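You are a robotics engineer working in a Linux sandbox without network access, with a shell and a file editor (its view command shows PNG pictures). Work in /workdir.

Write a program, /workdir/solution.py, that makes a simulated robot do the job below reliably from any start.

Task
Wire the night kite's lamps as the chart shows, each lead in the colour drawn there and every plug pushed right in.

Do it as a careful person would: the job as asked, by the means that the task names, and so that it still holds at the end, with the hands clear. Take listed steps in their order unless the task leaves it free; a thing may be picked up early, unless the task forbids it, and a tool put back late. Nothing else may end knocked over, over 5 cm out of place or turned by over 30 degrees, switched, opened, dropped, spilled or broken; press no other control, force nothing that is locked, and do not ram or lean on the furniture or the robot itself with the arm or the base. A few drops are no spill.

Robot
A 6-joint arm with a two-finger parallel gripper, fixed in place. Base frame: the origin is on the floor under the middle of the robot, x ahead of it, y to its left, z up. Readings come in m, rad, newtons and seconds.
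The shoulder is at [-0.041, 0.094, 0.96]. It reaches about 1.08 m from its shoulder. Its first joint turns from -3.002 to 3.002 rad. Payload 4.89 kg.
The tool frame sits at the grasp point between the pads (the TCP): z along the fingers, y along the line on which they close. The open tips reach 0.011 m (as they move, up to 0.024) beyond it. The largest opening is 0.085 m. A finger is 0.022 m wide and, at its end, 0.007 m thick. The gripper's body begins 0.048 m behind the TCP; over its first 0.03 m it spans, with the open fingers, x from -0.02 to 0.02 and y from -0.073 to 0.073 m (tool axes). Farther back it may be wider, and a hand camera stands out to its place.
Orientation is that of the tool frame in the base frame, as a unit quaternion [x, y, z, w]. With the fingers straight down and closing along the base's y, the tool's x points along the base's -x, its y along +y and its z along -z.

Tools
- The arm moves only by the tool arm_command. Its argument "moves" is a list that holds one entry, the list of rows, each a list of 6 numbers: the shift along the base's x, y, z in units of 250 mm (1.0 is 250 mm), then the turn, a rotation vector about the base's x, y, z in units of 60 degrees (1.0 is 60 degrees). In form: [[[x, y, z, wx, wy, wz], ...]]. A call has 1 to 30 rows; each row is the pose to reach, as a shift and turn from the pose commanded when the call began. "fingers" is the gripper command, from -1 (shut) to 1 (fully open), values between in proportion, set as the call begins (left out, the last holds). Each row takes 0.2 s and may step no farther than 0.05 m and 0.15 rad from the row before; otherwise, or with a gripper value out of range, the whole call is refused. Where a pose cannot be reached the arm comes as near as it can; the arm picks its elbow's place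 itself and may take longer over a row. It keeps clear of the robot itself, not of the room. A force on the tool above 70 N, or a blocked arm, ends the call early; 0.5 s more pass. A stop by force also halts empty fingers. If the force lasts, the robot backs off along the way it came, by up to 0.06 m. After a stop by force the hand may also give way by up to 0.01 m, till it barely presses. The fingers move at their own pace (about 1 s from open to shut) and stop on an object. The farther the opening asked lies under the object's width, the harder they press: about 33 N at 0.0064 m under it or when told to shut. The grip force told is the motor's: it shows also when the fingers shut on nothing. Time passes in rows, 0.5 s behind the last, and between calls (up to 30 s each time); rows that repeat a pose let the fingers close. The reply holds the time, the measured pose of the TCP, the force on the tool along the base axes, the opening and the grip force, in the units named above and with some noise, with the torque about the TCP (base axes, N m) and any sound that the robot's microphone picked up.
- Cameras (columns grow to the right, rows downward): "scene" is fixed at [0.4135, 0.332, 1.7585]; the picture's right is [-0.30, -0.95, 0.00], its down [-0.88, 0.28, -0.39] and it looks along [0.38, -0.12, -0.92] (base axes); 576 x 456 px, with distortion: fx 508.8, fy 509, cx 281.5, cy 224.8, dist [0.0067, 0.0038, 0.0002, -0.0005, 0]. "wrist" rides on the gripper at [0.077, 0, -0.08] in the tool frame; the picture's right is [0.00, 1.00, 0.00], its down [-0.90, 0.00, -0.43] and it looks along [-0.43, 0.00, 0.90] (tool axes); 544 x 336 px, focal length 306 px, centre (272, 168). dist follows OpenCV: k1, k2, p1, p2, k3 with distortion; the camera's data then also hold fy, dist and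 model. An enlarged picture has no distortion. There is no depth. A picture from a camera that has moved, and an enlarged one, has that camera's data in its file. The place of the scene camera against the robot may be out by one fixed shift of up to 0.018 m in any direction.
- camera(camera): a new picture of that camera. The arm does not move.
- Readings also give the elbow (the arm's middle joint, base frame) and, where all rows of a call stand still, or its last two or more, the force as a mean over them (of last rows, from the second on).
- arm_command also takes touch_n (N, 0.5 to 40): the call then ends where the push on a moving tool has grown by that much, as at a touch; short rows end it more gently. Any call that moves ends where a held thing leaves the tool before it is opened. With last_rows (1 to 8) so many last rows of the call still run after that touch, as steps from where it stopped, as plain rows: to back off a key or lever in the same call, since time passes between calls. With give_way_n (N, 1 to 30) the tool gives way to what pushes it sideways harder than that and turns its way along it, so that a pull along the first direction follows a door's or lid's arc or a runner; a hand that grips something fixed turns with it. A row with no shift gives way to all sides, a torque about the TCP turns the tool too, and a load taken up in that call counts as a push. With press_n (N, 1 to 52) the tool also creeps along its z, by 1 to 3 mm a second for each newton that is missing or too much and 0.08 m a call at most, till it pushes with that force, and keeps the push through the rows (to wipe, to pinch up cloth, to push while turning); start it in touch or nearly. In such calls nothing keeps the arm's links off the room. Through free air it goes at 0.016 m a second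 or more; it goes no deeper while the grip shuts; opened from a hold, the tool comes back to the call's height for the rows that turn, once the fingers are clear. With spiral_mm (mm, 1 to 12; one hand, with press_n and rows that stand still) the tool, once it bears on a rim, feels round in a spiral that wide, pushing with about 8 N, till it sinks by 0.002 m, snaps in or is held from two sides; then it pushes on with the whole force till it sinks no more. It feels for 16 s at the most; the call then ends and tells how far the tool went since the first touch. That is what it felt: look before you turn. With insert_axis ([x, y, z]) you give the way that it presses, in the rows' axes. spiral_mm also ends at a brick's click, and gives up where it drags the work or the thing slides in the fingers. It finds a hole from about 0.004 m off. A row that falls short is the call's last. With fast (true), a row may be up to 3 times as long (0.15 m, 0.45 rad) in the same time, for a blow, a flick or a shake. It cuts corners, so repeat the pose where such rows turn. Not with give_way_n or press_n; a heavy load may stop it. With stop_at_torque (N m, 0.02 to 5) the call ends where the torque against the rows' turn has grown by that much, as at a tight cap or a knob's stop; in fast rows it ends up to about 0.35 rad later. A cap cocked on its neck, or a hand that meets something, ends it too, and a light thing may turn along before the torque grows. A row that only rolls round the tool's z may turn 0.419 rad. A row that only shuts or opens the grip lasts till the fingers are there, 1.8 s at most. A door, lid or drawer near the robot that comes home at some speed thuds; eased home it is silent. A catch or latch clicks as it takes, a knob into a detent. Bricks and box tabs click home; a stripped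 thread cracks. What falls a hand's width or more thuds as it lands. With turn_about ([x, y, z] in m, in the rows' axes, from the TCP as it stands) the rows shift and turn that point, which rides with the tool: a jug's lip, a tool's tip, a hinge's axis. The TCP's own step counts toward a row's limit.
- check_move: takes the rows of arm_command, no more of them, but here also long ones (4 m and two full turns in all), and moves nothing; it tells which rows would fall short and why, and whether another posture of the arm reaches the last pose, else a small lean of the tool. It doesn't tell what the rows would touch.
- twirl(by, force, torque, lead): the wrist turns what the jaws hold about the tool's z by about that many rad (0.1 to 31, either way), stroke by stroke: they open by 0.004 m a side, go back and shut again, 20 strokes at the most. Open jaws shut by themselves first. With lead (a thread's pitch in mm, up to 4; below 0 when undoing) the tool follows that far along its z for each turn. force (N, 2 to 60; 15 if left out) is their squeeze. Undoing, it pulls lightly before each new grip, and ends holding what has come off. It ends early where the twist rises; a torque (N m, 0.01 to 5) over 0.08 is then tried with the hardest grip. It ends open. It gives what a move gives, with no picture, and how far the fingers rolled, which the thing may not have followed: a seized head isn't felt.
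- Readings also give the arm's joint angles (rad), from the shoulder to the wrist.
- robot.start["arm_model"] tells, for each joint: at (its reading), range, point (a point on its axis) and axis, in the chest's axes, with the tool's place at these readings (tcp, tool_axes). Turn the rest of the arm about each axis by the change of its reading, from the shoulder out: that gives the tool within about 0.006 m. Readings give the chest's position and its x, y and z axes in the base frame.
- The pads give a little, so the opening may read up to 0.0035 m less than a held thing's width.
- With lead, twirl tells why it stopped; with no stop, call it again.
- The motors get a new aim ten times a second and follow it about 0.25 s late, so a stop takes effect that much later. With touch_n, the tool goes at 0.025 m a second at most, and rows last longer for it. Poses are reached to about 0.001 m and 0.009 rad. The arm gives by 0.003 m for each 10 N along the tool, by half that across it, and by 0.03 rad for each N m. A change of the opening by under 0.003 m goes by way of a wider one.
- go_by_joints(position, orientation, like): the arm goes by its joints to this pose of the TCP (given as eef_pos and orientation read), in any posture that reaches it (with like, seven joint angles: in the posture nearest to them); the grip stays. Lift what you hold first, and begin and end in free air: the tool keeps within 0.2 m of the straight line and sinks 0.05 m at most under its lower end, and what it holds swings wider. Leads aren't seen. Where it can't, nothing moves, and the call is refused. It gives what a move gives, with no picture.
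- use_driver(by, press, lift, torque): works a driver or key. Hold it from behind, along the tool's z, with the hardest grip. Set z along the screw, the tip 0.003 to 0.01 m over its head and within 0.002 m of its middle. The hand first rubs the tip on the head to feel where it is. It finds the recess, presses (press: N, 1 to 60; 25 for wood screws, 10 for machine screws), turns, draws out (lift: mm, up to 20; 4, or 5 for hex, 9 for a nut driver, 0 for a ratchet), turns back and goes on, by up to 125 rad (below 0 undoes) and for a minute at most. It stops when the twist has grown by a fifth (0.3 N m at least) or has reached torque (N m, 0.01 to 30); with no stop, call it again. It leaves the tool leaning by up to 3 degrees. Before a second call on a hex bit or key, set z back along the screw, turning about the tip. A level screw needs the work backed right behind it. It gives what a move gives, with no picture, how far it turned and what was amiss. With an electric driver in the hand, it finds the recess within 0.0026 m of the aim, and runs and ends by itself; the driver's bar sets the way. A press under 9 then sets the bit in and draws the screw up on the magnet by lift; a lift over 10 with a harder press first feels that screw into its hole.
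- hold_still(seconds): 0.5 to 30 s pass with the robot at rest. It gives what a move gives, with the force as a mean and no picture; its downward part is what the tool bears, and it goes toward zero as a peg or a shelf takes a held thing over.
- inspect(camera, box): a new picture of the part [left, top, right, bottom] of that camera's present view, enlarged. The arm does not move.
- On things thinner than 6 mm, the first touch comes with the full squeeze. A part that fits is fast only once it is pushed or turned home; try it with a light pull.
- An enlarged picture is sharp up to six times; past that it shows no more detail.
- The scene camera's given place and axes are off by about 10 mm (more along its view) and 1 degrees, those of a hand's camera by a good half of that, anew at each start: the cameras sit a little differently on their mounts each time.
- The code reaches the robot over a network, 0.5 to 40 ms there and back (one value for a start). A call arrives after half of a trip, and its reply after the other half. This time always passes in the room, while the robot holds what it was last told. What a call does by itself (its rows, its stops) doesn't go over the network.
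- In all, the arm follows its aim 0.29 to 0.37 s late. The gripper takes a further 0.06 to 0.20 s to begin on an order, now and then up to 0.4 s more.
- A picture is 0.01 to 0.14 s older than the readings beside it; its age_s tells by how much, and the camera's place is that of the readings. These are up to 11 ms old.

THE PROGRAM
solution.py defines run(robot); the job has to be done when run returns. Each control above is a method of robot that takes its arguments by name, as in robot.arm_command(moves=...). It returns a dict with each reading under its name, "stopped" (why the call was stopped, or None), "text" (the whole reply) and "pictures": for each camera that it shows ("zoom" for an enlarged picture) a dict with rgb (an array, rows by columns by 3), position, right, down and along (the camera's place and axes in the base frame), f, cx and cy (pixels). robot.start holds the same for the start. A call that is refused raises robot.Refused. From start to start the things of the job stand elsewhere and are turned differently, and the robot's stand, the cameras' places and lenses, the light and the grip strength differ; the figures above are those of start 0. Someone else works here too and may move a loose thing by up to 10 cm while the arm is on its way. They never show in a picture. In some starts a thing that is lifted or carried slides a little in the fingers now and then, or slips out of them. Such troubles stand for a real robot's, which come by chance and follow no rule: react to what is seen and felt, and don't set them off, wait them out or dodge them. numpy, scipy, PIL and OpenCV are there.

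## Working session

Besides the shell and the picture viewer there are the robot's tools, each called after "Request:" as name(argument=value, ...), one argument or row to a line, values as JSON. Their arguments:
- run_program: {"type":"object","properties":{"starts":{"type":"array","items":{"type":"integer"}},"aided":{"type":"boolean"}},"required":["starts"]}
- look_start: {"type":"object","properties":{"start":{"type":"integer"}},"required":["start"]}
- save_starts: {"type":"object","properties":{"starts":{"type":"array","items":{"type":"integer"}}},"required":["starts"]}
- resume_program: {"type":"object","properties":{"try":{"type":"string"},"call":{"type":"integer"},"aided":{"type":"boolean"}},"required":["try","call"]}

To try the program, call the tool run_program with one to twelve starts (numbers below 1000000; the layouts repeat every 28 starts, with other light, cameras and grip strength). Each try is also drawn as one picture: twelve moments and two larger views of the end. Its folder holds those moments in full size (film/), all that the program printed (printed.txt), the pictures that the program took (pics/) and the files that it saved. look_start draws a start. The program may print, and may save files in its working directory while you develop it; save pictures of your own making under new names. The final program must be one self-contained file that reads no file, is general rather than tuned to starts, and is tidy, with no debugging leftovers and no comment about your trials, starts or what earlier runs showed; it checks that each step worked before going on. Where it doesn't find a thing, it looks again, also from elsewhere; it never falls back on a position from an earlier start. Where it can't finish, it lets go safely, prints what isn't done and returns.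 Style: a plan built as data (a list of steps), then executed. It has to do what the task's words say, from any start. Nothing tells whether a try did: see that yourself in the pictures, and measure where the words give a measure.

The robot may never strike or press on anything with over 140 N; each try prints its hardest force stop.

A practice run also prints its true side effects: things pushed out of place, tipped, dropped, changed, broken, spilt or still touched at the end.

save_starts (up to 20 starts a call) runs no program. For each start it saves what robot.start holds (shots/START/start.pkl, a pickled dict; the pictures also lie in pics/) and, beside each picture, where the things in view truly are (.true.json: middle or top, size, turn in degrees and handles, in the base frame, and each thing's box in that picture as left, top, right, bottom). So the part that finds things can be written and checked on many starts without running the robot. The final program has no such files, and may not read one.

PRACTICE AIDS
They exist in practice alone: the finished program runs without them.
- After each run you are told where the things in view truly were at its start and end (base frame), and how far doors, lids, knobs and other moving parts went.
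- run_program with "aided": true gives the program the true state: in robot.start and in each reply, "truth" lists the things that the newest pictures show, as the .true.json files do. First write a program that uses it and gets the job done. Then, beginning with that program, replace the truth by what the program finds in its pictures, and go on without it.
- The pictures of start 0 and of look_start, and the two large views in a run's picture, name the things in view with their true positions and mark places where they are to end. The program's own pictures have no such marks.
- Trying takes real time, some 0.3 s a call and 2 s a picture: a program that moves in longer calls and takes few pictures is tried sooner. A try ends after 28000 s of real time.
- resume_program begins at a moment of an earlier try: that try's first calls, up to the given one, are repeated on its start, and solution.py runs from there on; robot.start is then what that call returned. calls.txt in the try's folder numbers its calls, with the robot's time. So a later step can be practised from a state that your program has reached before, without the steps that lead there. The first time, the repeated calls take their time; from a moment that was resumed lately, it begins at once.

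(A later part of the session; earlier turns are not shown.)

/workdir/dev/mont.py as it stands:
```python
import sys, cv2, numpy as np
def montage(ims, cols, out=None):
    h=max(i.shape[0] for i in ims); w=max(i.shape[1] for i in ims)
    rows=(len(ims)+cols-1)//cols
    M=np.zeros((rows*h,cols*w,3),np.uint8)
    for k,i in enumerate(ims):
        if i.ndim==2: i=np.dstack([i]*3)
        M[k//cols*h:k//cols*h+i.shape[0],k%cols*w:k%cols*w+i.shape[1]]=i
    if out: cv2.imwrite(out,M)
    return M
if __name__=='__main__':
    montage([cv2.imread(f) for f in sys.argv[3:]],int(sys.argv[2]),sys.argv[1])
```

View /workdir/v/a.png

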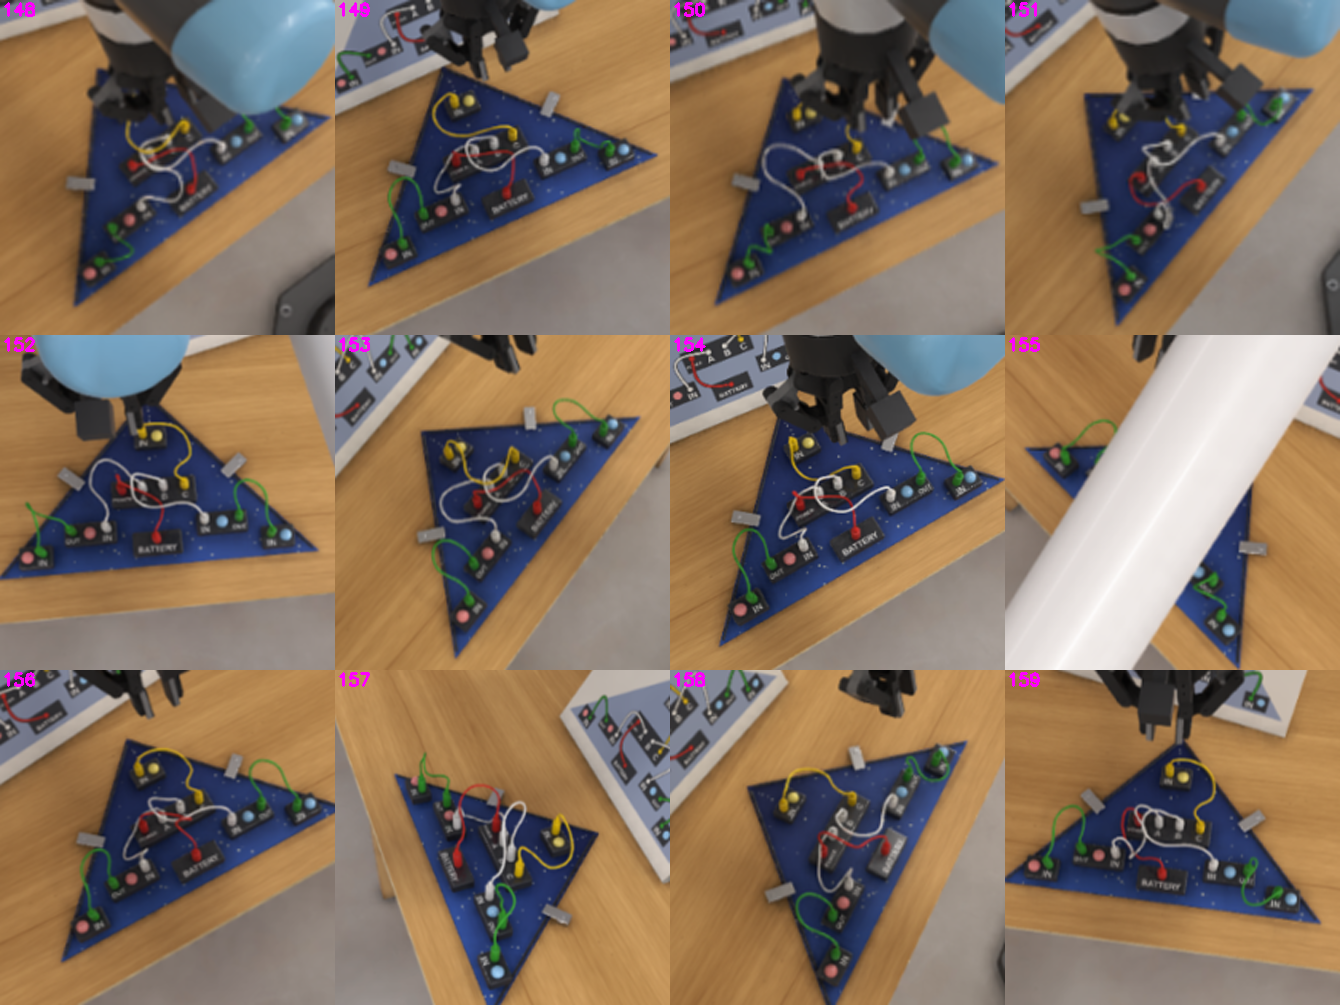

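View /workdir/v/b.png

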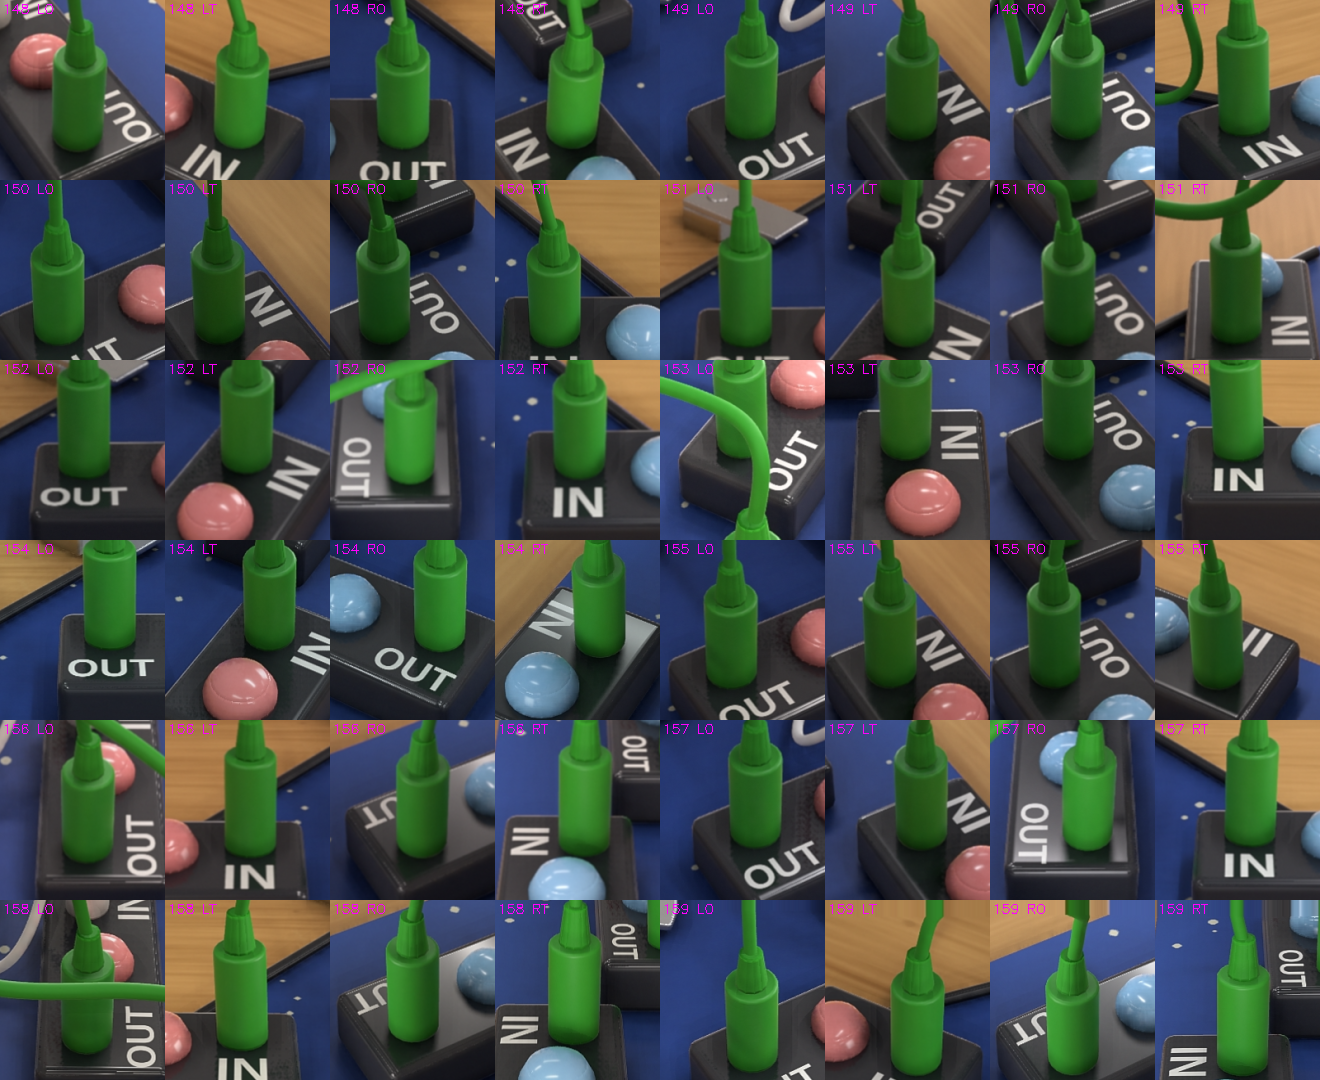

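Request:
run_program(
  starts=[160,161,162,163,164,165,166,167,168,169,170,171],
)

```text
start 160: the program ran to its end; ended at 969 s after 345 calls; force stops 0; side effects: none; picture: runs/037_start160/film.png
truly, at the start (base frame, m): red lead middle [0.82, 0.024, 0.742]; red plug middle [0.786, 0.088, 0.746], turned 151.0 degrees; red plug middle [0.828, 0.095, 0.746], turned 101.0 degrees; yellow lead middle [0.725, 0.604, 0.742]; yellow plug middle [0.707, 0.529, 0.746], turned 17.0 degrees; yellow plug middle [0.748, 0.531, 0.746], turned 163.0 degrees; white lead middle [0.672, 0.062, 0.742]; white plug middle [0.674, 0.131, 0.746], turned 168.0 degrees; white plug middle [0.716, 0.132, 0.746], turned 13.0 degrees; white lead middle [0.745, 0.761, 0.742]; white plug middle [0.762, 0.684, 0.746], turned 68.0 degrees; white plug middle [0.799, 0.704, 0.746], turned -167.0 degrees; green lead middle [0.679, -0.03, 0.742]; green plug middle [0.682, 0.036, 0.746], turned 156.0 degrees; green plug middle [0.721, 0.021, 0.746], turned 2.0 degrees; green lead middle [0.801, 0.585, 0.742]
truly, at the end (base frame, m): red lead middle [0.646, 0.379, 0.819]; red plug middle [0.681, 0.378, 0.775], turned 59.0 degrees; red plug middle [0.601, 0.33, 0.776], turned -31.0 degrees; yellow lead middle [0.739, 0.292, 0.794]; yellow plug middle [0.769, 0.341, 0.775], turned 84.0 degrees; yellow plug middle [0.681, 0.282, 0.775], turned -44.0 degrees; white lead middle [0.681, 0.403, 0.808]; white plug middle [0.624, 0.404, 0.775], turned 68.0 degrees; white plug middle [0.681, 0.346, 0.775], turned 71.0 degrees; white lead middle [0.644, 0.319, 0.817]; white plug middle [0.624, 0.256, 0.775], turned 171.0 degrees; white plug middle [0.681, 0.314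, 0.775], turned -104.0 degrees; green lead middle [0.636, 0.479, 0.816]; green plug middle [0.624, 0.456, 0.775], turned -22.0 degrees; green plug middle [0.595, 0.502, 0.775], turned -122.0 degrees; green lead middle [0.607, 0.186, 0.792]
All leads are wired as the chart shows.

start 161: the program ran to its end; ended at 1398 s after 639 calls; force stops 0; side effects: none; picture: runs/037_start161/film.png
truly, at the start (base frame, m): red lead middle [0.638, -0.073, 0.742]; red plug middle [0.611, -0.005, 0.746], turned 162.0 degrees; red plug middle [0.653, -0.006, 0.746], turned 27.0 degrees; yellow lead middle [0.521, 0.589, 0.742]; yellow plug middle [0.495, 0.518, 0.746], turned 11.0 degrees; yellow plug middle [0.537, 0.515, 0.746], turned 157.0 degrees; white lead middle [0.534, -0.072, 0.742]; white plug middle [0.523, 0.006, 0.746], turned 157.0 degrees; white plug middle [0.564, 0.001, 0.746], turned 33.0 degrees; white lead middle [0.68, 0.506, 0.742]; white plug middle [0.628, 0.447, 0.746], turned 13.0 degrees; white plug middle [0.665, 0.428, 0.746], turned 138.0 degrees; green lead middle [0.595, -0.183, 0.742]; green plug middle [0.584, -0.117, 0.746], turned 153.0 degrees; green plug middle [0.626, -0.124, 0.746], turned -1.0 degrees; green lead middle [0.655, 0.608, 0.742]
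truly, at the end (base frame, m): red lead middle [0.545, 0.278, 0.805]; red plug middle [0.581, 0.278, 0.775], turned 49.0 degrees; red plug middle [0.501, 0.23, 0.775], turned -21.0 degrees; yellow lead middle [0.64, 0.193, 0.795]; yellow plug middle [0.669, 0.242, 0.775], turned 90.0 degrees; yellow plug middle [0.581, 0.182, 0.775], turned -47.0 degrees; white lead middle [0.562, 0.297, 0.786]; white plug middle [0.524, 0.304, 0.775], turned -19.0 degrees; white plug middle [0.581, 0.246, 0.775], turned 69.0 degrees; white lead middle [0.553, 0.219, 0.813]; white plug middle [0.581, 0.214, 0.775], turned -104.0 degrees; white plug middle [0.524, 0.155, 0.775], turned -89.0 degrees; green lead middle [0.533, 0.377, 0.824]; green plug middle [0.524, 0.356, 0.775], turned -10.0 degrees; green plug middle [0.495, 0.402, 0.775], turned -107.0 degrees; green lead middle [0.5, 0.09, 0.826]
Not done: the plug in left tip IN stands 1.2 mm proud

start 162: the program ran to its end; ended at 942 s after 352 calls; force stops 0; side effects: none; picture: runs/037_start162/film.png
truly, at the start (base frame, m): red lead middle [0.639, -0.011, 0.742]; red plug middle [0.663, 0.056, 0.746], turned 102.0 degrees; red plug middle [0.697, 0.031, 0.746], turned 50.0 degrees; yellow lead middle [0.554, 0.589, 0.742]; yellow plug middle [0.502, 0.533, 0.746], turned -12.0 degrees; yellow plug middle [0.539, 0.515, 0.746], turned 134.0 degrees; white lead middle [0.542, -0.089, 0.742]; white plug middle [0.498, -0.024, 0.746], turned -177.0 degrees; white plug middle [0.538, -0.011, 0.746], turned 56.0 degrees; white lead middle [0.798, 0.66, 0.742]; white plug middle [0.745, 0.602, 0.746], turned 13.0 degrees; white plug middle [0.783, 0.583, 0.746], turned 138.0 degrees;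 green lead middle [0.581, 0.009, 0.742]; green plug middle [0.576, 0.076, 0.746], turned 145.0 degrees; green plug middle [0.617, 0.065, 0.746], turned 11.0 degrees; green lead middle [0.668, 0.538, 0.742]
truly, at the end (base frame, m): red lead middle [0.554, 0.291, 0.808]; red plug middle [0.501, 0.28, 0.775], turned -21.0 degrees; red plug middle [0.581, 0.328, 0.775], turned 49.0 degrees; yellow lead middle [0.639, 0.242, 0.794]; yellow plug middle [0.669, 0.291, 0.775], turned 91.0 degrees; yellow plug middle [0.581, 0.232, 0.775], turned -42.0 degrees; white lead middle [0.584, 0.346, 0.806]; white plug middle [0.581, 0.297, 0.776], turned 65.0 degrees; white plug middle [0.524, 0.354, 0.775], turned -97.0 degrees; white lead middle [0.552, 0.268, 0.828]; white plug middle [0.524, 0.206, 0.775], turned -147.0 degrees; white plug middle [0.581, 0.264, 0.775], turned -110.0 degrees; green lead middle [0.495, 0.138, 0.827]; green plug middle [0.524, 0.154, 0.775], turned 19.0 degrees; green plug middle [0.495, 0.108, 0.775], turned -146.0 degrees; green lead middle [0.53, 0.424, 0.817]
Trouble with the green lead from left OUT to left tip IN: the grasp missed: the fingers shut to 0.1 mm
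All leads are wired as the chart shows.

start 163: the program ran to its end; ended at 896 s after 330 calls; force stops 0; side effects: none; picture: runs/037_start163/film.png
truly, at the start (base frame, m): red lead middle [0.715, -0.006, 0.742]; red plug middle [0.69, 0.062, 0.746], turned 143.0 degrees; red plug middle [0.732, 0.064, 0.746], turned 93.0 degrees; yellow lead middle [0.561, 0.628, 0.742]; yellow plug middle [0.506, 0.574, 0.746], turned -15.0 degrees; yellow plug middle [0.543, 0.554, 0.746], turned 131.0 degrees; white lead middle [0.505, -0.08, 0.742]; white plug middle [0.48, -0.005, 0.746], turned 168.0 degrees; white plug middle [0.522, -0.003, 0.746], turned 44.0 degrees; white lead middle [0.78, 0.617, 0.742]; white plug middle [0.749, 0.545, 0.747], turned -78.0 degrees; white plug middle [0.79, 0.538, 0.746], turned 153.0 degrees; green lead middle [0.637, 0.001, 0.742]; green plug middle [0.593, 0.051, 0.746], turned -176.0 degrees; green plug middle [0.631, 0.068, 0.746], turned 48.0 degrees; green lead middle [0.752, 0.536, 0.742]
truly, at the end (base frame, m): red lead middle [0.595, 0.328, 0.821]; red plug middle [0.631, 0.328, 0.775], turned 50.0 degrees; red plug middle [0.551, 0.28, 0.775], turned -27.0 degrees; yellow lead middle [0.694, 0.239, 0.803]; yellow plug middle [0.719, 0.291, 0.775], turned 90.0 degrees; yellow plug middle [0.631, 0.232, 0.775], turned -73.0 degrees; white lead middle [0.611, 0.344, 0.784]; white plug middle [0.574, 0.354, 0.775], turned -36.0 degrees; white plug middle [0.631, 0.296, 0.775], turned 69.0 degrees; white lead middle [0.602, 0.266, 0.834]; white plug middle [0.574, 0.206, 0.775], turned -117.0 degrees; white plug middle [0.631, 0.264, 0.775], turned -108.0 degrees; green lead middle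 [0.556, 0.432, 0.827]; green plug middle [0.545, 0.453, 0.775], turned 33.0 degrees; green plug middle [0.574, 0.406, 0.775], turned -20.0 degrees; green lead middle [0.582, 0.134, 0.827]
All leads are wired as the chart shows.

start 164: the program ran to its end; ended at 962 s after 348 calls; force stops 0; side effects: none; picture: runs/037_start164/film.png
truly, at the start (base frame, m): red lead middle [0.816, -0.074, 0.742]; red plug middle [0.828, -0.003, 0.746], turned 114.0 degrees; red plug middle [0.865, -0.022, 0.746], turned 64.0 degrees; yellow lead middle [0.535, 0.678, 0.742]; yellow plug middle [0.507, 0.607, 0.746], turned 9.0 degrees; yellow plug middle [0.548, 0.603, 0.746], turned 155.0 degrees; white lead middle [0.556, -0.116, 0.742]; white plug middle [0.527, -0.042, 0.746], turned 171.0 degrees; white plug middle [0.569, -0.038, 0.746], turned 47.0 degrees; white lead middle [0.76, 0.713, 0.742]; white plug middle [0.711, 0.651, 0.746], turned -14.0 degrees; white plug middle [0.749, 0.635, 0.746], turned 143.0 degrees; green lead middle [0.747, 0.042, 0.742]; green plug middle [0.693, 0.08, 0.746], turned -163.0 degrees; green plug middle [0.726, 0.105, 0.746], turned 61.0 degrees; green lead middle [0.691, 0.611, 0.742]
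truly, at the end (base frame, m): red lead middle [0.595, 0.323, 0.79]; red plug middle [0.631, 0.328, 0.776], turned 53.0 degrees; red plug middle [0.551, 0.28, 0.775], turned -18.0 degrees; yellow lead middle [0.674, 0.293, 0.807]; yellow plug middle [0.719, 0.291, 0.775], turned -95.0 degrees; yellow plug middle [0.632, 0.232, 0.775], turned -67.0 degrees; white lead middle [0.603, 0.342, 0.788]; white plug middle [0.574, 0.354, 0.775], turned -31.0 degrees; white plug middle [0.631, 0.296, 0.775], turned 69.0 degrees; white lead middle [0.602, 0.268, 0.831]; white plug middle [0.574, 0.206, 0.775], turned -135.0 degrees; white plug middle [0.631, 0.264, 0.775], turned -110.0 degrees; green lead middle [0.583, 0.424, 0.826]; green plug middle [0.574, 0.406, 0.775], turned -21.0 degrees; green plug middle [0.545, 0.452, 0.775], turned -88.0 degrees; green lead middle [0.589, 0.125, 0.81]
Trouble with the green lead from right OUT to right tip IN: the arm stopped: stopped in row 23: the force on the tool changed by as much as was asked; the commanded pose now lies on the row's line, as far along as the tool got
All leads are wired as the chart shows.

start 165: the program ran to its end; ended at 978 s after 406 calls; force stops 0; side effects: none; picture: runs/037_start165/film.png
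truly, at the start (base frame, m): red lead middle [0.918, -0.107, 0.742]; red plug middle [0.87, -0.054, 0.746], turned 165.0 degrees; red plug middle [0.908, -0.036, 0.746], turned 115.0 degrees; yellow lead middle [0.631, 0.596, 0.742]; yellow plug middle [0.595, 0.541, 0.746], turned -27.0 degrees; yellow plug middle [0.629, 0.517, 0.746], turned 134.0 degrees; white lead middle [0.613, -0.111, 0.742]; white plug middle [0.556, -0.056, 0.746], turned -165.0 degrees; white plug middle [0.593, -0.035, 0.746], turned 71.0 degrees; white lead middle [0.732, 0.585, 0.742]; white plug middle [0.75, 0.508, 0.746], turned 43.0 degrees; white plug middle [0.786, 0.529, 0.746], turned -157.0 degrees; green lead middle [0.754, -0.036, 0.742]; green plug middle [0.744, 0.03, 0.746], turned 151.0 degrees; green plug middle [0.785, 0.023, 0.746], turned 15.0 degrees; green lead middle [0.652, 0.685, 0.742]
truly, at the end (base frame, m): red lead middle [0.654, 0.29, 0.802]; red plug middle [0.682, 0.328, 0.775], turned 38.0 degrees; red plug middle [0.6, 0.28, 0.776], turned -28.0 degrees; yellow lead middle [0.708, 0.279, 0.819]; yellow plug middle [0.681, 0.232, 0.775], turned -41.0 degrees; yellow plug middle [0.769, 0.291, 0.775], turned 119.0 degrees; white lead middle [0.649, 0.335, 0.779]; white plug middle [0.624, 0.354, 0.775], turned -38.0 degrees; white plug middle [0.681, 0.296, 0.775], turned 84.0 degrees; white lead middle [0.656, 0.267, 0.809]; white plug middle [0.681, 0.264, 0.775], turned -106.0 degrees; white plug middle [0.624, 0.206, 0.775], turned -108.0 degrees; green lead middle [0.635, 0.429, 0.818]; green plug middle [0.624, 0.406, 0.775], turned -20.0 degrees; green plug middle [0.595, 0.453, 0.775], turned -123.0 degrees; green lead middle [0.632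, 0.134, 0.827]
All leads are wired as the chart shows.

start 166: the program ran to its end; ended at 910 s after 329 calls; force stops 0; side effects: none; picture: runs/037_start166/film.png
truly, at the start (base frame, m): red lead middle [0.874, -0.146, 0.742]; red plug middle [0.819, -0.1, 0.746], turned 173.0 degrees; red plug middle [0.854, -0.077, 0.746], turned 123.0 degrees; yellow lead middle [0.742, 0.462, 0.742]; yellow plug middle [0.716, 0.39, 0.746], turned 11.0 degrees; yellow plug middle [0.758, 0.388, 0.746], turned 157.0 degrees; white lead middle [0.623, -0.211, 0.742]; white plug middle [0.616, -0.132, 0.746], turned 155.0 degrees; white plug middle [0.657, -0.14, 0.746], turned 31.0 degrees; white lead middle [0.889, 0.488, 0.742]; white plug middle [0.847, 0.421, 0.746], turned 23.0 degrees; white plug middle [0.887, 0.409, 0.746], turned 148.0 degrees; green lead middle [0.732, -0.166, 0.742]; green plug middle [0.723, -0.1, 0.746], turned 150.0 degrees; green plug middle [0.764, -0.107, 0.746], turned 14.0 degrees; green lead middle [0.66, 0.521, 0.742]
truly, at the end (base frame, m): red lead middle [0.702, 0.204, 0.835]; red plug middle [0.731, 0.228, 0.775], turned 3.0 degrees; red plug middle [0.651, 0.18, 0.775], turned -34.0 degrees; yellow lead middle [0.788, 0.143, 0.792]; yellow plug middle [0.819, 0.191, 0.775], turned 85.0 degrees; yellow plug middle [0.731, 0.132, 0.775], turned -54.0 degrees; white lead middle [0.71, 0.244, 0.784]; white plug middle [0.674, 0.254, 0.775], turned -34.0 degrees; white plug middle [0.731, 0.196, 0.775], turned 69.0 degrees; white lead middle [0.698, 0.17, 0.826]; white plug middle [0.674, 0.106, 0.775], turned -137.0 degrees; white plug middle [0.731, 0.164, 0.775], turned -108.0 degrees;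 green lead middle [0.647, 0.037, 0.829]; green plug middle [0.674, 0.054, 0.775], turned 10.0 degrees; green plug middle [0.645, 0.008, 0.775], turned -145.0 degrees; green lead middle [0.647, 0.322, 0.828]
All leads are wired as the chart shows.

start 167: the program ran to its end; ended at 898 s after 332 calls; force stops 0; side effects: none; picture: runs/037_start167/film.png
truly, at the start (base frame, m): red lead middle [0.703, -0.083, 0.742]; red plug middle [0.679, -0.014, 0.746], turned 160.0 degrees; red plug middle [0.72, -0.016, 0.746], turned 33.0 degrees; yellow lead middle [0.498, 0.638, 0.742]; yellow plug middle [0.527, 0.567, 0.746], turned 53.0 degrees; yellow plug middle [0.56, 0.593, 0.746], turned -161.0 degrees; white lead middle [0.57, -0.095, 0.742]; white plug middle [0.551, -0.018, 0.746], turned 163.0 degrees; white plug middle [0.593, -0.019, 0.746], turned 39.0 degrees; white lead middle [0.86, 0.577, 0.742]; white plug middle [0.798, 0.529, 0.746], turned 3.0 degrees; white plug middle [0.831, 0.504, 0.746], turned 128.0 degrees; green lead middle [0.643, -0.155, 0.742]; green plug middle [0.635, -0.089, 0.746], turned 150.0 degrees; green plug middle [0.676, -0.097, 0.746], turned -4.0 degrees; green lead middle [0.611, 0.6, 0.742]
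truly, at the end (base frame, m): red lead middle [0.593, 0.268, 0.836]; red plug middle [0.631, 0.278, 0.775], turned 49.0 degrees; red plug middle [0.551, 0.23, 0.775], turned -18.0 degrees; yellow lead middle [0.691, 0.192, 0.796]; yellow plug middle [0.719, 0.241, 0.775], turned 92.0 degrees; yellow plug middle [0.631, 0.182, 0.775], turned -48.0 degrees; white lead middle [0.609, 0.294, 0.785]; white plug middle [0.574, 0.305, 0.776], turned -43.0 degrees; white plug middle [0.631, 0.246, 0.775], turned 70.0 degrees; white lead middle [0.601, 0.222, 0.813]; white plug middle [0.631, 0.214, 0.775], turned -83.0 degrees; white plug middle [0.574, 0.156, 0.775], turned -101.0 degrees; green lead middle [0.586, 0.38, 0.815]; green plug middle [0.574, 0.356, 0.775], turned -11.0 degrees; green plug middle [0.545, 0.402, 0.775], turned -123.0 degrees; green lead middle [0.583, 0.085, 0.825]
All leads are wired as the chart shows.

start 168: the program ran to its end; ended at 1125 s after 400 calls; force stops 0; side effects: none; picture: runs/037_start168/film.png
truly, at the start (base frame, m): red lead middle [0.894, 0.061, 0.742]; red plug middle [0.875, 0.13, 0.746], turned 138.0 degrees; red plug middle [0.917, 0.129, 0.746], turned 75.0 degrees; yellow lead middle [0.754, 0.607, 0.742]; yellow plug middle [0.769, 0.544, 0.746], turned 19.0 degrees; yellow plug middle [0.81, 0.551, 0.746], turned -178.0 degrees; white lead middle [0.739, -0.027, 0.742]; white plug middle [0.686, 0.032, 0.746], turned -169.0 degrees; white plug middle [0.724, 0.05, 0.746], turned 67.0 degrees; white lead middle [0.858, 0.628, 0.742]; white plug middle [0.883, 0.553, 0.746], turned 73.0 degrees; white plug middle [0.918, 0.576, 0.746], turned -162.0 degrees; green lead middle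 [0.819, 0.006, 0.742]; green plug middle [0.81, 0.072, 0.746], turned 150.0 degrees; green plug middle [0.851, 0.064, 0.746], turned 14.0 degrees; green lead middle [0.745, 0.717, 0.742]
truly, at the end (base frame, m): red lead middle [0.759, 0.347, 0.816]; red plug middle [0.781, 0.378, 0.775], turned 7.0 degrees; red plug middle [0.701, 0.33, 0.775], turned -38.0 degrees; yellow lead middle [0.81, 0.341, 0.82]; yellow plug middle [0.869, 0.341, 0.775], turned -102.0 degrees; yellow plug middle [0.781, 0.282, 0.775], turned -51.0 degrees; white lead middle [0.784, 0.395, 0.805]; white plug middle [0.781, 0.346, 0.775], turned 70.0 degrees; white plug middle [0.724, 0.404, 0.775], turned -95.0 degrees; white lead middle [0.751, 0.318, 0.816]; white plug middle [0.724, 0.256, 0.775], turned 141.0 degrees; white plug middle [0.781, 0.314, 0.775], turned -117.0 degrees; green lead middle [0.737, 0.474, 0.822]; green plug middle [0.724, 0.456, 0.775], turned -21.0 degrees; green plug middle [0.695, 0.501, 0.776], turned -84.0 degrees; green lead middle [0.727, 0.183, 0.828]
Trouble with the red lead from POWER to BATTERY: the grasp missed: the fingers shut to 1.6 mm
Trouble with the yellow lead from C to nose IN: the yellow lead's second plug can't be grasped
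Trouble with the yellow lead from C to nose IN: the yellow lead's second plug can't be grasped
All leads are wired as the chart shows.

start 169: the program ran to its end; ended at 992 s after 364 calls; force stops 0; side effects: none; picture: runs/037_start169/film.png
truly, at the start (base frame, m): red lead middle [0.612, 0.109, 0.742]; red plug middle [0.59, 0.177, 0.746], turned 141.0 degrees; red plug middle [0.632, 0.178, 0.746], turned 77.0 degrees; yellow lead middle [0.473, 0.793, 0.742]; yellow plug middle [0.485, 0.717, 0.746], turned 40.0 degrees; yellow plug middle [0.523, 0.735, 0.746], turned -174.0 degrees; white lead middle [0.493, -0.056, 0.742]; white plug middle [0.481, 0.022, 0.746], turned 157.0 degrees; white plug middle [0.523, 0.017, 0.746], turned 33.0 degrees; white lead middle [0.719, 0.746, 0.742]; white plug middle [0.732, 0.668, 0.746], turned 65.0 degrees; white plug middle [0.77, 0.686, 0.746], turned -170.0 degrees; green lead middle [0.567, -0.023, 0.742]; green plug middle [0.561, 0.044, 0.746], turned 147.0 degrees; green plug middle [0.601, 0.034, 0.746], turned 11.0 degrees; green lead middle [0.594, 0.738, 0.742]
truly, at the end (base frame, m): red lead middle [0.554, 0.395, 0.799]; red plug middle [0.501, 0.38, 0.775], turned -23.0 degrees; red plug middle [0.581, 0.428, 0.775], turned 38.0 degrees; yellow lead middle [0.639, 0.343, 0.793]; yellow plug middle [0.668, 0.391, 0.775], turned 82.0 degrees; yellow plug middle [0.581, 0.332, 0.775], turned -60.0 degrees; white lead middle [0.582, 0.445, 0.804]; white plug middle [0.581, 0.396, 0.775], turned 68.0 degrees; white plug middle [0.524, 0.454, 0.775], turned -107.0 degrees; white lead middle [0.544, 0.373, 0.823]; white plug middle [0.524, 0.306, 0.775], turned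 -120.0 degrees; white plug middle [0.581, 0.364, 0.775], turned -108.0 degrees; green lead middle [0.536, 0.527, 0.823]; green plug middle [0.524, 0.506, 0.775], turned -21.0 degrees; green plug middle [0.495, 0.552, 0.775], turned -85.0 degrees; green lead middle [0.502, 0.245, 0.802]
All leads are wired as the chart shows.

start 170: the program ran to its end; ended at 1025 s after 368 calls; force stops 0; side effects: none; picture: runs/037_start170/film.png
truly, at the start (base frame, m): red lead middle [0.788, 0.024, 0.742]; red plug middle [0.746, 0.082, 0.746], turned 158.0 degrees; red plug middle [0.786, 0.096, 0.746], turned 109.0 degrees; yellow lead middle [0.63, 0.607, 0.742]; yellow plug middle [0.582, 0.552, 0.746], turned -22.0 degrees; yellow plug middle [0.617, 0.53, 0.746], turned 138.0 degrees; white lead middle [0.537, -0.056, 0.742]; white plug middle [0.522, 0.021, 0.746], turned 161.0 degrees; white plug middle [0.563, 0.018, 0.746], turned 37.0 degrees; white lead middle [0.788, 0.645, 0.742]; white plug middle [0.781, 0.567, 0.746], turned 50.0 degrees; white plug middle [0.822, 0.574, 0.746], turned 175.0 degrees; green lead middle [0.664, -0.079, 0.742]; green plug middle [0.658, -0.013, 0.746], turned 147.0 degrees; green plug middle [0.699, -0.022, 0.746], turned 11.0 degrees; green lead middle [0.714, 0.682, 0.742]
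truly, at the end (base frame, m): red lead middle [0.596, 0.373, 0.827]; red plug middle [0.631, 0.378, 0.775], turned 30.0 degrees; red plug middle [0.551, 0.33, 0.775], turned -40.0 degrees; yellow lead middle [0.656, 0.332, 0.82]; yellow plug middle [0.631, 0.282, 0.775], turned -107.0 degrees; yellow plug middle [0.719, 0.342, 0.776], turned 98.0 degrees; white lead middle [0.611, 0.394, 0.784]; white plug middle [0.574, 0.404, 0.775], turned -40.0 degrees; white plug middle [0.631, 0.346, 0.775], turned 70.0 degrees; white lead middle [0.591, 0.323, 0.82]; white plug middle [0.574, 0.256, 0.775], turned -118.0 degrees; white plug middle [0.631, 0.314, 0.775], turned -104.0 degrees; green lead middle [0.584, 0.476, 0.825]; green plug middle [0.574, 0.456, 0.775], turned -20.0 degrees; green plug middle [0.545, 0.502, 0.775], turned -90.0 degrees; green lead middle [0.567, 0.182, 0.789]
All leads are wired as the chart shows.

start 171: the program ran to its end; ended at 1024 s after 364 calls; force stops 0; side effects: none; picture: runs/037_start171/film.png
truly, at the start (base frame, m): red lead middle [0.761, 0.08, 0.742]; red plug middle [0.718, 0.138, 0.746], turned 160.0 degrees; red plug middle [0.757, 0.152, 0.746], turned 110.0 degrees; yellow lead middle [0.732, 0.615, 0.742]; yellow plug middle [0.675, 0.563, 0.746], turned -17.0 degrees; yellow plug middle [0.711, 0.541, 0.746], turned 129.0 degrees; white lead middle [0.546, -0.072, 0.742]; white plug middle [0.554, 0.006, 0.746], turned 144.0 degrees; white plug middle [0.593, -0.009, 0.746], turned 20.0 degrees; white lead middle [0.794, 0.687, 0.742]; white plug middle [0.787, 0.608, 0.746], turned 50.0 degrees; white plug middle [0.829, 0.616, 0.746], turned 175.0 degrees; green lead middle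 [0.706, -0.017, 0.742]; green plug middle [0.662, 0.033, 0.746], turned -177.0 degrees; green plug middle [0.701, 0.05, 0.746], turned 47.0 degrees; green lead middle [0.689, 0.744, 0.742]
truly, at the end (base frame, m): red lead middle [0.649, 0.369, 0.831]; red plug middle [0.681, 0.378, 0.775], turned 19.0 degrees; red plug middle [0.601, 0.33, 0.775], turned -40.0 degrees; yellow lead middle [0.739, 0.29, 0.799]; yellow plug middle [0.769, 0.341, 0.775], turned 97.0 degrees; yellow plug middle [0.681, 0.282, 0.775], turned -49.0 degrees; white lead middle [0.682, 0.395, 0.802]; white plug middle [0.681, 0.346, 0.775], turned 69.0 degrees; white plug middle [0.624, 0.404, 0.775], turned -108.0 degrees; white lead middle [0.646, 0.318, 0.818]; white plug middle [0.624, 0.256, 0.775], turned 160.0 degrees; white plug middle [0.681, 0.314, 0.775], turned -104.0 degrees; green lead middle [0.636, 0.479, 0.815]; green plug middle [0.624, 0.456, 0.775], turned -21.0 degrees; green plug middle [0.595, 0.502, 0.775], turned -125.0 degrees; green lead middle [0.634, 0.183, 0.82]
All leads are wired as the chart shows.
```

```bash
cd /workdir; cat parts/55_eyes.py; grep -n -A42 "^def foot_height" solution.py; grep -n "PROUD" solution.py | head -3
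```

```text
# ---------------------------------------------------------------- the hand's camera

def looking_at(target, distance, yaw, slant, over_fingers=0.0):
    """The tool pose whose camera sees the target from that far, slanting from straight down.

    The target shows at an angle over the picture's middle, away from the fingers.
    """
    axes = hand(yaw, np.arcsin(0.43) - slant - over_fingers)
    sight = CAMERA_AXES @ [0, -np.sin(over_fingers), np.cos(over_fingers)]
    return target - axes @ (CAMERA_AT + distance * sight), axes


def viewpoints(obstacles, target, distance, opening, yaws=range(-150, 181, 30), slants=(5, 20, 35, 50)):
    """Free poses from which the camera sees the target, each with its cost."""
    poses = [looking_at(target, distance, *np.radians(angles), 0.15) for angles in product(yaws, slants)]
    return [(cost, pose) for pose in poses if (cost := obstacles.cost(pose, opening)) < 4]


def effort(start, end):
    return np.abs(joints_for(*end, strict=False) - joints_for(*start, strict=False)).max()


def sight_on(plug, camera):
    """From which side of its length a camera sees the plug, and how nearly end on."""
    back, normal = unit(camera - plug.centre), plug.normal()
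    return np.arctan2(back @ np.cross(plug.axis, normal), back @ normal), abs(back @ plug.axis)


def camera_place(pose):
    return pose[0] + pose[1] @ CAMERA_AT


def stereo_pair(obstacles, plug, start, opening):
    """Two poses that see a plug from either side of its length."""
    options = []
    for cost, pose in viewpoints(obstacles, plug.centre, 0.25, opening):
        side, end_on = sight_on(plug, camera_place(pose))
        steep = unit(camera_place(pose) - plug.centre)[2]
        options.append((cost + 4 * ramp(end_on, 0.4, 0.9) + 2 * ramp(steep, 0.8, 0.5), side, joints_for(*pose), pose))
    if not options:
        raise Trouble("the camera can't be brought to a plug")
    pair = min(product(options, repeat=2), key=lambda two: (
        two[0][0] + two[1][0] + 10 * ramp(abs(wrap(two[0][1] - two[1][1])), 0.9, 0)
        + np.abs(two[0][2] - two[1][2]).max() / 3))
    return sorted((option[3] for option in pair), key=lambda pose: effort(start, pose))


def well_seen(plug, views):
    """Whether two views pin the plug down."""
    (first, first_end_on), (second, second_end_on) = (sight_on(plug, view.position) for view in views)
    whole = all(view.sees(np.array([[plug.at(-0.03), plug.at(0.025)]])).all() for view in views)
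    return whole and abs(wrap(first - second)) > 0.5 and max(first_end_on, second_end_on) < 0.8


@dataclass
class Shot:
    picture: dict
    tcp: np.ndarray
    opening: float


class Eyes:
    """Takes pictures with the hand's camera and learns how that camera sits on its mount."""

    def __init__(self, robot, arm):
        self.robot, self.arm = robot, arm
        self.mount_error, self.gains = np.zeros(6), np.ones(3)
        self.lens = self.view(self.shoot())

    def shoot(self, box=None):
        if box is None:
            picture = self.robot.camera(camera="wrist")["pictures"]["wrist"]
        else:
            picture = self.robot.inspect(camera="wrist", box=[int(edge) for edge in box])["pictures"]["zoom"]
        return Shot(picture, self.arm.pose[0], self.arm.opening)

    def placed(self, shot, mount_error):
        """Place and axes of the camera, and axes of the tool, when the shot was taken."""
        given = camera_axes(shot.picture)
        tool = given @ CAMERA_AXES.T
        return shot.tcp + tool @ (CAMERA_AT + mount_error[:3]), given @ rotation(mount_error[3:]), tool

    def view(self, shot):
        position, axes, tool = self.placed(shot, self.mount_error)
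        view = View(shot.picture, position, axes)
        view.gains = self.gains
        for corners in finger_blocks(shot.opening):
            outline = view.project(shot.tcp + corners.reshape(-1, 3) @ tool.T)
            cv2.fillConvexPoly(view.hidden, cv2.convexHull(np.int32(np.clip(outline, -9999, 9999))), 1)
        view.hidden = cv2.dilate(view.hidden, np.ones((int(view.focal[0] / 120) * 2 + 1,) * 2))
        return view

    def before_lens(self, point):
        position, axes = self.arm.pose
        return ((point - position) @ axes - CAMERA_AT - self.mount_error[:3]) @ CAMERA_AXES

    def has_in_view(self, point):
        local = self.before_lens(point)
        return (np.abs(local[:2]) + 0.025 < local[2] * self.lens.size / 2 / self.lens.focal).all()

    def look(self, at, span):
        """An enlarged view that shows span metres of the picture's height round a point."""
        local = self.before_lens(at)
        half = self.lens.size / 2 * np.clip(self.lens.focal[0] * span / local[2] / self.lens.size[1], 1 / 6, 1)
        middle = np.clip(local[:2] / local[2] * self.lens.focal + self.lens.centre, half, self.lens.size - half)
        return self.view(self.shoot([*(middle - half), *(middle + half)]))

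    def look_wide(self):
        """The whole view at twice the size, put together from four enlarged ones."""
        width, height = self.lens.size // 2
        shots = [[self.shoot([x, y, x + width, y + height]) for x in (0, width)] for y in (0, height)]
        rgb = np.vstack([np.hstack([shot.picture["rgb"] for shot in row]) for row in shots])
        return self.view(Shot({**shots[0][0].picture, "rgb": rgb}, shots[0][0].tcp, shots[0][0].opening))

    def calibrate(self, shots, kite):
        """Fits the camera's mount and the kite's pose to the sockets' rings; returns the kite, or None."""
        for slack in (0.012, 0.004, 0.002):
            views = [self.view(shot) for shot in shots]
            seen = [(view, name, pixel) for view, name in product(views, SOCKETS)
                    if (pixel := find_ring(view, kite.socket(name), slack)) is not None]
            if len(seen) < 5 * len(shots):
                return None

            def misfit(values):
                trial = Kite(values[6:9], values[9])
                for view, shot in zip(views, shots):
                    view.position, view.axes, _ = self.placed(shot, values[:6])
                errors = [view.project(trial.socket(name)) - pixel for view, name, pixel in seen]
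                return np.r_[np.concatenate(errors), values[:6] * 20]

            guess = np.r_[self.mount_error, kite.origin, kite.yaw]
            fit = least_squares(misfit, guess, loss="cauchy", f_scale=0.5, x_scale=0.001)
            self.mount_error, kite = fit.x[:6], Kite(fit.x[6:9], fit.x[9])
        return kite if np.median(np.abs(fit.fun)) < 0.4 else None
499:def foot_height(view, socket):
500-    """How far over the socket the lower edge of a plug's body shows, and how clearly."""
501-    step = 0.0002
502-    rises, sides = np.arange(-0.004, 0.016, step), bearing(view.position - socket) + np.linspace(-0.9, 0.9, 19)
503-    points = socket + rises[:, None, None] * UP + PLUG_RADIUS * np.array([heading(side) for side in sides])
504-    if not view.sees(points).all():
505-        return 0.0, 0.0
506-    light = np.log(view.sample(view.rgb.astype(np.float32), points).max(2) + 12)
507-    edge = np.quantile(ndimage.gaussian_filter1d(light, 1.5, axis=0, order=1), 0.3, axis=1) * 5
508-    best = edge.argmax()
509-    return rises[best], edge[best] - np.abs(edge[best + 8:best + 30]).max(initial=0)
510-
511-
512-# ---------------------------------------------------------------- the chart
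513-
514-CARD_WIDTH, CARD_HEIGHT, CARD_LEAN = 0.426, 0.304, np.radians(30)
515-DRAWING_SCALE, DRAWING_ORIGIN = 0.805, 0.124
516-
517-
518-@dataclass
519-class Chart:
520-    """A folded card, placed by the middle of its front foot."""
521-    foot: np.ndarray
522-    yaw: float
523-
524-    def drawn(self, plan):
525-        """Where points of the kite's plan are drawn on the card."""
526-        plan = np.asarray(plan, float) * DRAWING_SCALE
527-        up, left = plan[..., 0] + DRAWING_ORIGIN, plan[..., 1]
528-        return np.stack([up * np.sin(CARD_LEAN), left, up * np.cos(CARD_LEAN)], -1) @ rot_z(self.yaw).T + self.foot
529-
530-    def height_at(self, points):
531-        local = (points - self.foot) @ rot_z(self.yaw)
532-        half = CARD_HEIGHT * np.sin(CARD_LEAN)
533-        slope = np.clip(half - np.abs(local[..., 0] - half), 0, None) / np.tan(CARD_LEAN)
534-        return slope * (np.abs(local[..., 1]) < CARD_WIDTH / 2)
535-
536-
537-def find_chart(view, kite):
538-    """The chart's pose from the pale blue sail that is drawn on it, or None."""
539-    r, _, b = np.moveaxis(cv2.GaussianBlur(view.rgb.astype(np.float32), (0, 0), 0.7) * view.gains, 2, 0)
540-    pale = cv2.morphologyEx(np.uint8((b > 1.11 * r) & (b < 1.9 * r) & (r > 70)), cv2.MORPH_CLOSE, np.ones((9, 9)))
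541-    outlines = cv2.findContours(pale, cv2.RETR_EXTERNAL, cv2.CHAIN_APPROX_NONE)[0]
588:ARCH_HEIGHT, HOOK_HEIGHT, PROUD = 0.11, 0.085, 0.0007
1520:            if not poses or len(rises) == 3 or (len(rises) == 2 and max(rises) < PROUD):
1796:            if rise < PROUD or self.mishaps[socket, "proud"] >= 3:
```

```bash
cd /workdir; cat dev/lib.py; cat dev/seats2.py | head -40; ls runs/037_start161; head -c 700 runs/037_start161/calls.txt; echo; cat runs/037_start161/pics/$(ls runs/037_start161/pics | grep zoom.json | tail -1)
```

```text
import glob,pickle,json,sys,time
sys.path.insert(0,'/workdir/dev')
from mont import montage
src=''.join(open(f).read() for f in sorted(glob.glob('/workdir/parts/*.py')))
open('/tmp/_parts.py','w').write(src)
exec(compile(src,'/tmp/_parts.py','exec'))
np.set_printoptions(precision=4,suppress=True,linewidth=150)
STARTS=(0,9,11,15,16,23,25)
def load(s):
    d=pickle.load(open(f'/workdir/runs/012_start{s}/data.pkl','rb'))
    e=Eyes.__new__(Eyes); e.mount_error=d['mount']; e.gains=np.ones(3); e.gains=white_balance(e.view(Shot(**d['cal'][0])))
    return d,e,Kite(*d['kite'])
def truth(s):
    t=json.load(open(f'/workdir/shots/{s%28}/pics/000_scene.true.json'))
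    return t['things']

def draw_plug(im,v,p,col=(255,0,255),k=1):
    side=unit(np.cross(p.axis,p.centre-v.position))
    pts=[p.at(s)+r*side for s,r in [(.013,.0065),(-.013,.0065),(-.013,-.0065),(.013,-.0065),(.013,0),(.023,0),(.013,0)]]
    cv2.polylines(im,[np.int32(((v.project(np.array(pts))+.5)*k-.5)*16)],True,col,1,cv2.LINE_AA,4)
def load13(s):
    d=pickle.load(open(f'/workdir/runs/013_start{s}/data.pkl','rb'))
    e=Eyes.__new__(Eyes); e.mount_error=d['mount']; e.gains=np.ones(3); e.gains=white_balance(e.view(Shot(**d['cal'][0])))
    return d,e,Kite(*d['kite'])
import gzip,os,re
_d=open('/workdir/dev/debug.py').read(); exec(_d[_d.index('def _rich'):_d.index('VIEWS = []')])
def state(run,n=None,tag=''):
    fs=[f for f in sorted(glob.glob(f'/workdir/runs/{run}/state_*{tag}.pk')) if n is None or int(f.split('_')[-2])<=n]
    return _rich(pickle.load(gzip.open(fs[-1])))
class Run:
    """views of a run's pictures, by call number"""
    def __init__(s,run):
        s.run=run; st=state(run); s.e=Eyes.__new__(Eyes); s.e.mount_error,s.e.gains=st['mount'],st['gains']; s.kite=st['worker']['world'].kite
        s.log=open(f'/workdir/runs/{run}/log.txt').read(); s.meta={}
        f=f'/workdir/runs/{run}/shots.pk'
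        if os.path.exists(f): s.meta=pickle.load(open(f,'rb'))
        else:
            f=sorted(glob.glob(f'/workdir/runs/{run}/grip_*'))[0]; v=_rich(pickle.load(gzip.open(f)))[0]; p=s.pic(int(f[-6:-3]))
            s.off=v.tool[0]-(np.array(p['position'])-camera_axes(p)@CAMERA_AXES.T@CAMERA_AT)
    def pic(s,n):
        ns=[int(l.split()[0]) for l in open(f'/workdir/runs/{s.run}/calls.txt') if l.split()[-1] in('inspect','camera')]
        fs=sorted(glob.glob(f'/workdir/runs/{s.run}/pics/*.png'),key=lambda f:int(os.path.basename(f).split('_')[0]))[2:]; assert len(fs)==len(ns),(len(fs),len(ns))
        f=fs[ns.index(n)]; p=json.load(open(f[:-3]+'json')); p['rgb']=cv2.imread(f)[...,::-1]; return p
    def view(s,n,opening=.021):
        p=s.pic(n)
        if s.meta: return s.e.view(Shot(p,*s.meta[n]))
        return s.e.view(Shot(p,np.array(p['position'])-camera_axes(p)@CAMERA_AXES.T@CAMERA_AT+s.off,opening))
def wide(R,n):
    ps=[R.pic(k) for k in range(n-3,n+1)]
    return R.e.view(Shot({**ps[0],'rgb':np.vstack([np.hstack([p['rgb'] for p in r]) for r in (ps[:2],ps[2:])])},*R.meta[n-3]))
class Plain:
    """views of a run without debug wrapper, calibrated offline"""
    def __init__(s,run):
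        s.L=[l.split() for l in open(f'/workdir/runs/{run}/calls.txt')]
        s.ns=[int(l[0]) for l in s.L if l[-1] in('inspect','camera')]
        s.fs=sorted(glob.glob(f'/workdir/runs/{run}/pics/*.png'),key=lambda f:int(os.path.basename(f).split('_')[0]))[2:]
        e=s.e=Eyes.__new__(Eyes); e.mount_error,e.gains=np.zeros(6),np.ones(3)
        cams=[int(l[0]) for l in s.L if l[-1]=='camera']; first=next(int(l[0]) for l in s.L if l[-1]=='inspect')
        cams=[n for n in cams if n<first][-6:-1]
        shots=[s.shot(n,.085) for n in cams]; v=e.view(shots[0]); e.gains=white_balance(v); s.kite=e.calibrate(shots,find_sockets(v,find_sail(v)))
    def shot(s,n,opening=.021):
        f=s.fs[s.ns.index(n)]; p=json.load(open(f[:-3]+'json')); p['rgb']=cv2.imread(f)[...,::-1].copy()
        return Shot(p,np.array(p['position'])-camera_axes(p)@CAMERA_AXES.T@CAMERA_AT,opening)
    def view(s,n,opening=.021): return s.e.view(s.shot(n,opening))
    def seat_views(s):
        for n in s.ns:
            p=json.load(open(s.fs[s.ns.index(n)][:-3]+'json'))
            if p['f']<900 or n<20: continue
            v=None
            for name in SOCKETS:
                l=camera_axes(p).T@(s.kite.socket(name)+.005*UP-p['position']); px=l[:2]/l[2]*p['f']+[p['cx'],p['cy']]
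                if np.abs(px-[272,168]).max()<45 and abs(336*l[2]/p['f']-.07)<.006: yield n,name,s.view(n)
exec(open('/workdir/dev/lib.py').read())
D=pickle.load(open('/tmp/seats.pk','rb'))
def mk(c,d): o=c.__new__(c); o.__dict__.update(d); return o
def strip(v,spot):
    side=unit(np.cross(UP,v.position-spot)); 
    z,y=np.meshgrid(np.arange(.036,-.012,-.00025),np.arange(-.016,.016,.00025),indexing='ij')
    return np.uint8(v.sample(v.rgb.astype(np.float32),spot+z[...,None]*UP+y[...,None]*side).clip(0,255))[...,::-1].copy()
calls.txt
film
film.png
pics
printed.txt
solution.py
1 0.0 s camera
2 0.1 s camera
3 4.9 s arm_command
4 4.9 s camera
5 8.2 s arm_command
6 8.3 s camera
7 12.9 s arm_command
8 13.0 s camera
9 16.1 s arm_command
10 16.1 s camera
11 19.3 s arm_command
12 19.3 s camera
13 22.5 s arm_command
14 22.5 s camera
15 28.1 s arm_command
16 28.1 s camera
17 28.2 s inspect
18 31.1 s arm_command
19 31.2 s inspect
20 31.2 s inspect
21 31.3 s inspect
22 31.3 s inspect
23 35.8 s arm_command
24 35.9 s inspect
25 40.3 s arm_command
26 40.3 s inspect
27 46.3 s arm_command
28 46.3 s inspect
29 47.5 s arm_command
30 49.3 s arm_command
31 51.0 s arm_command
32 63.8 s arm_command
33 70.0 s arm_command
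34 74.9 s arm_command
35 81.5 s arm_command
36 84.8 s arm_command

{"position": [0.413, -0.0866, 0.9471], "right": [-0.8658, 0.5005, -0.0004], "down": [0.3171, 0.5491, 0.7733], "along": [0.3872, 0.6693, -0.6341], "f": 1148.3, "cx": 273.9, "cy": 338.7, "age_s": 0.044}
```

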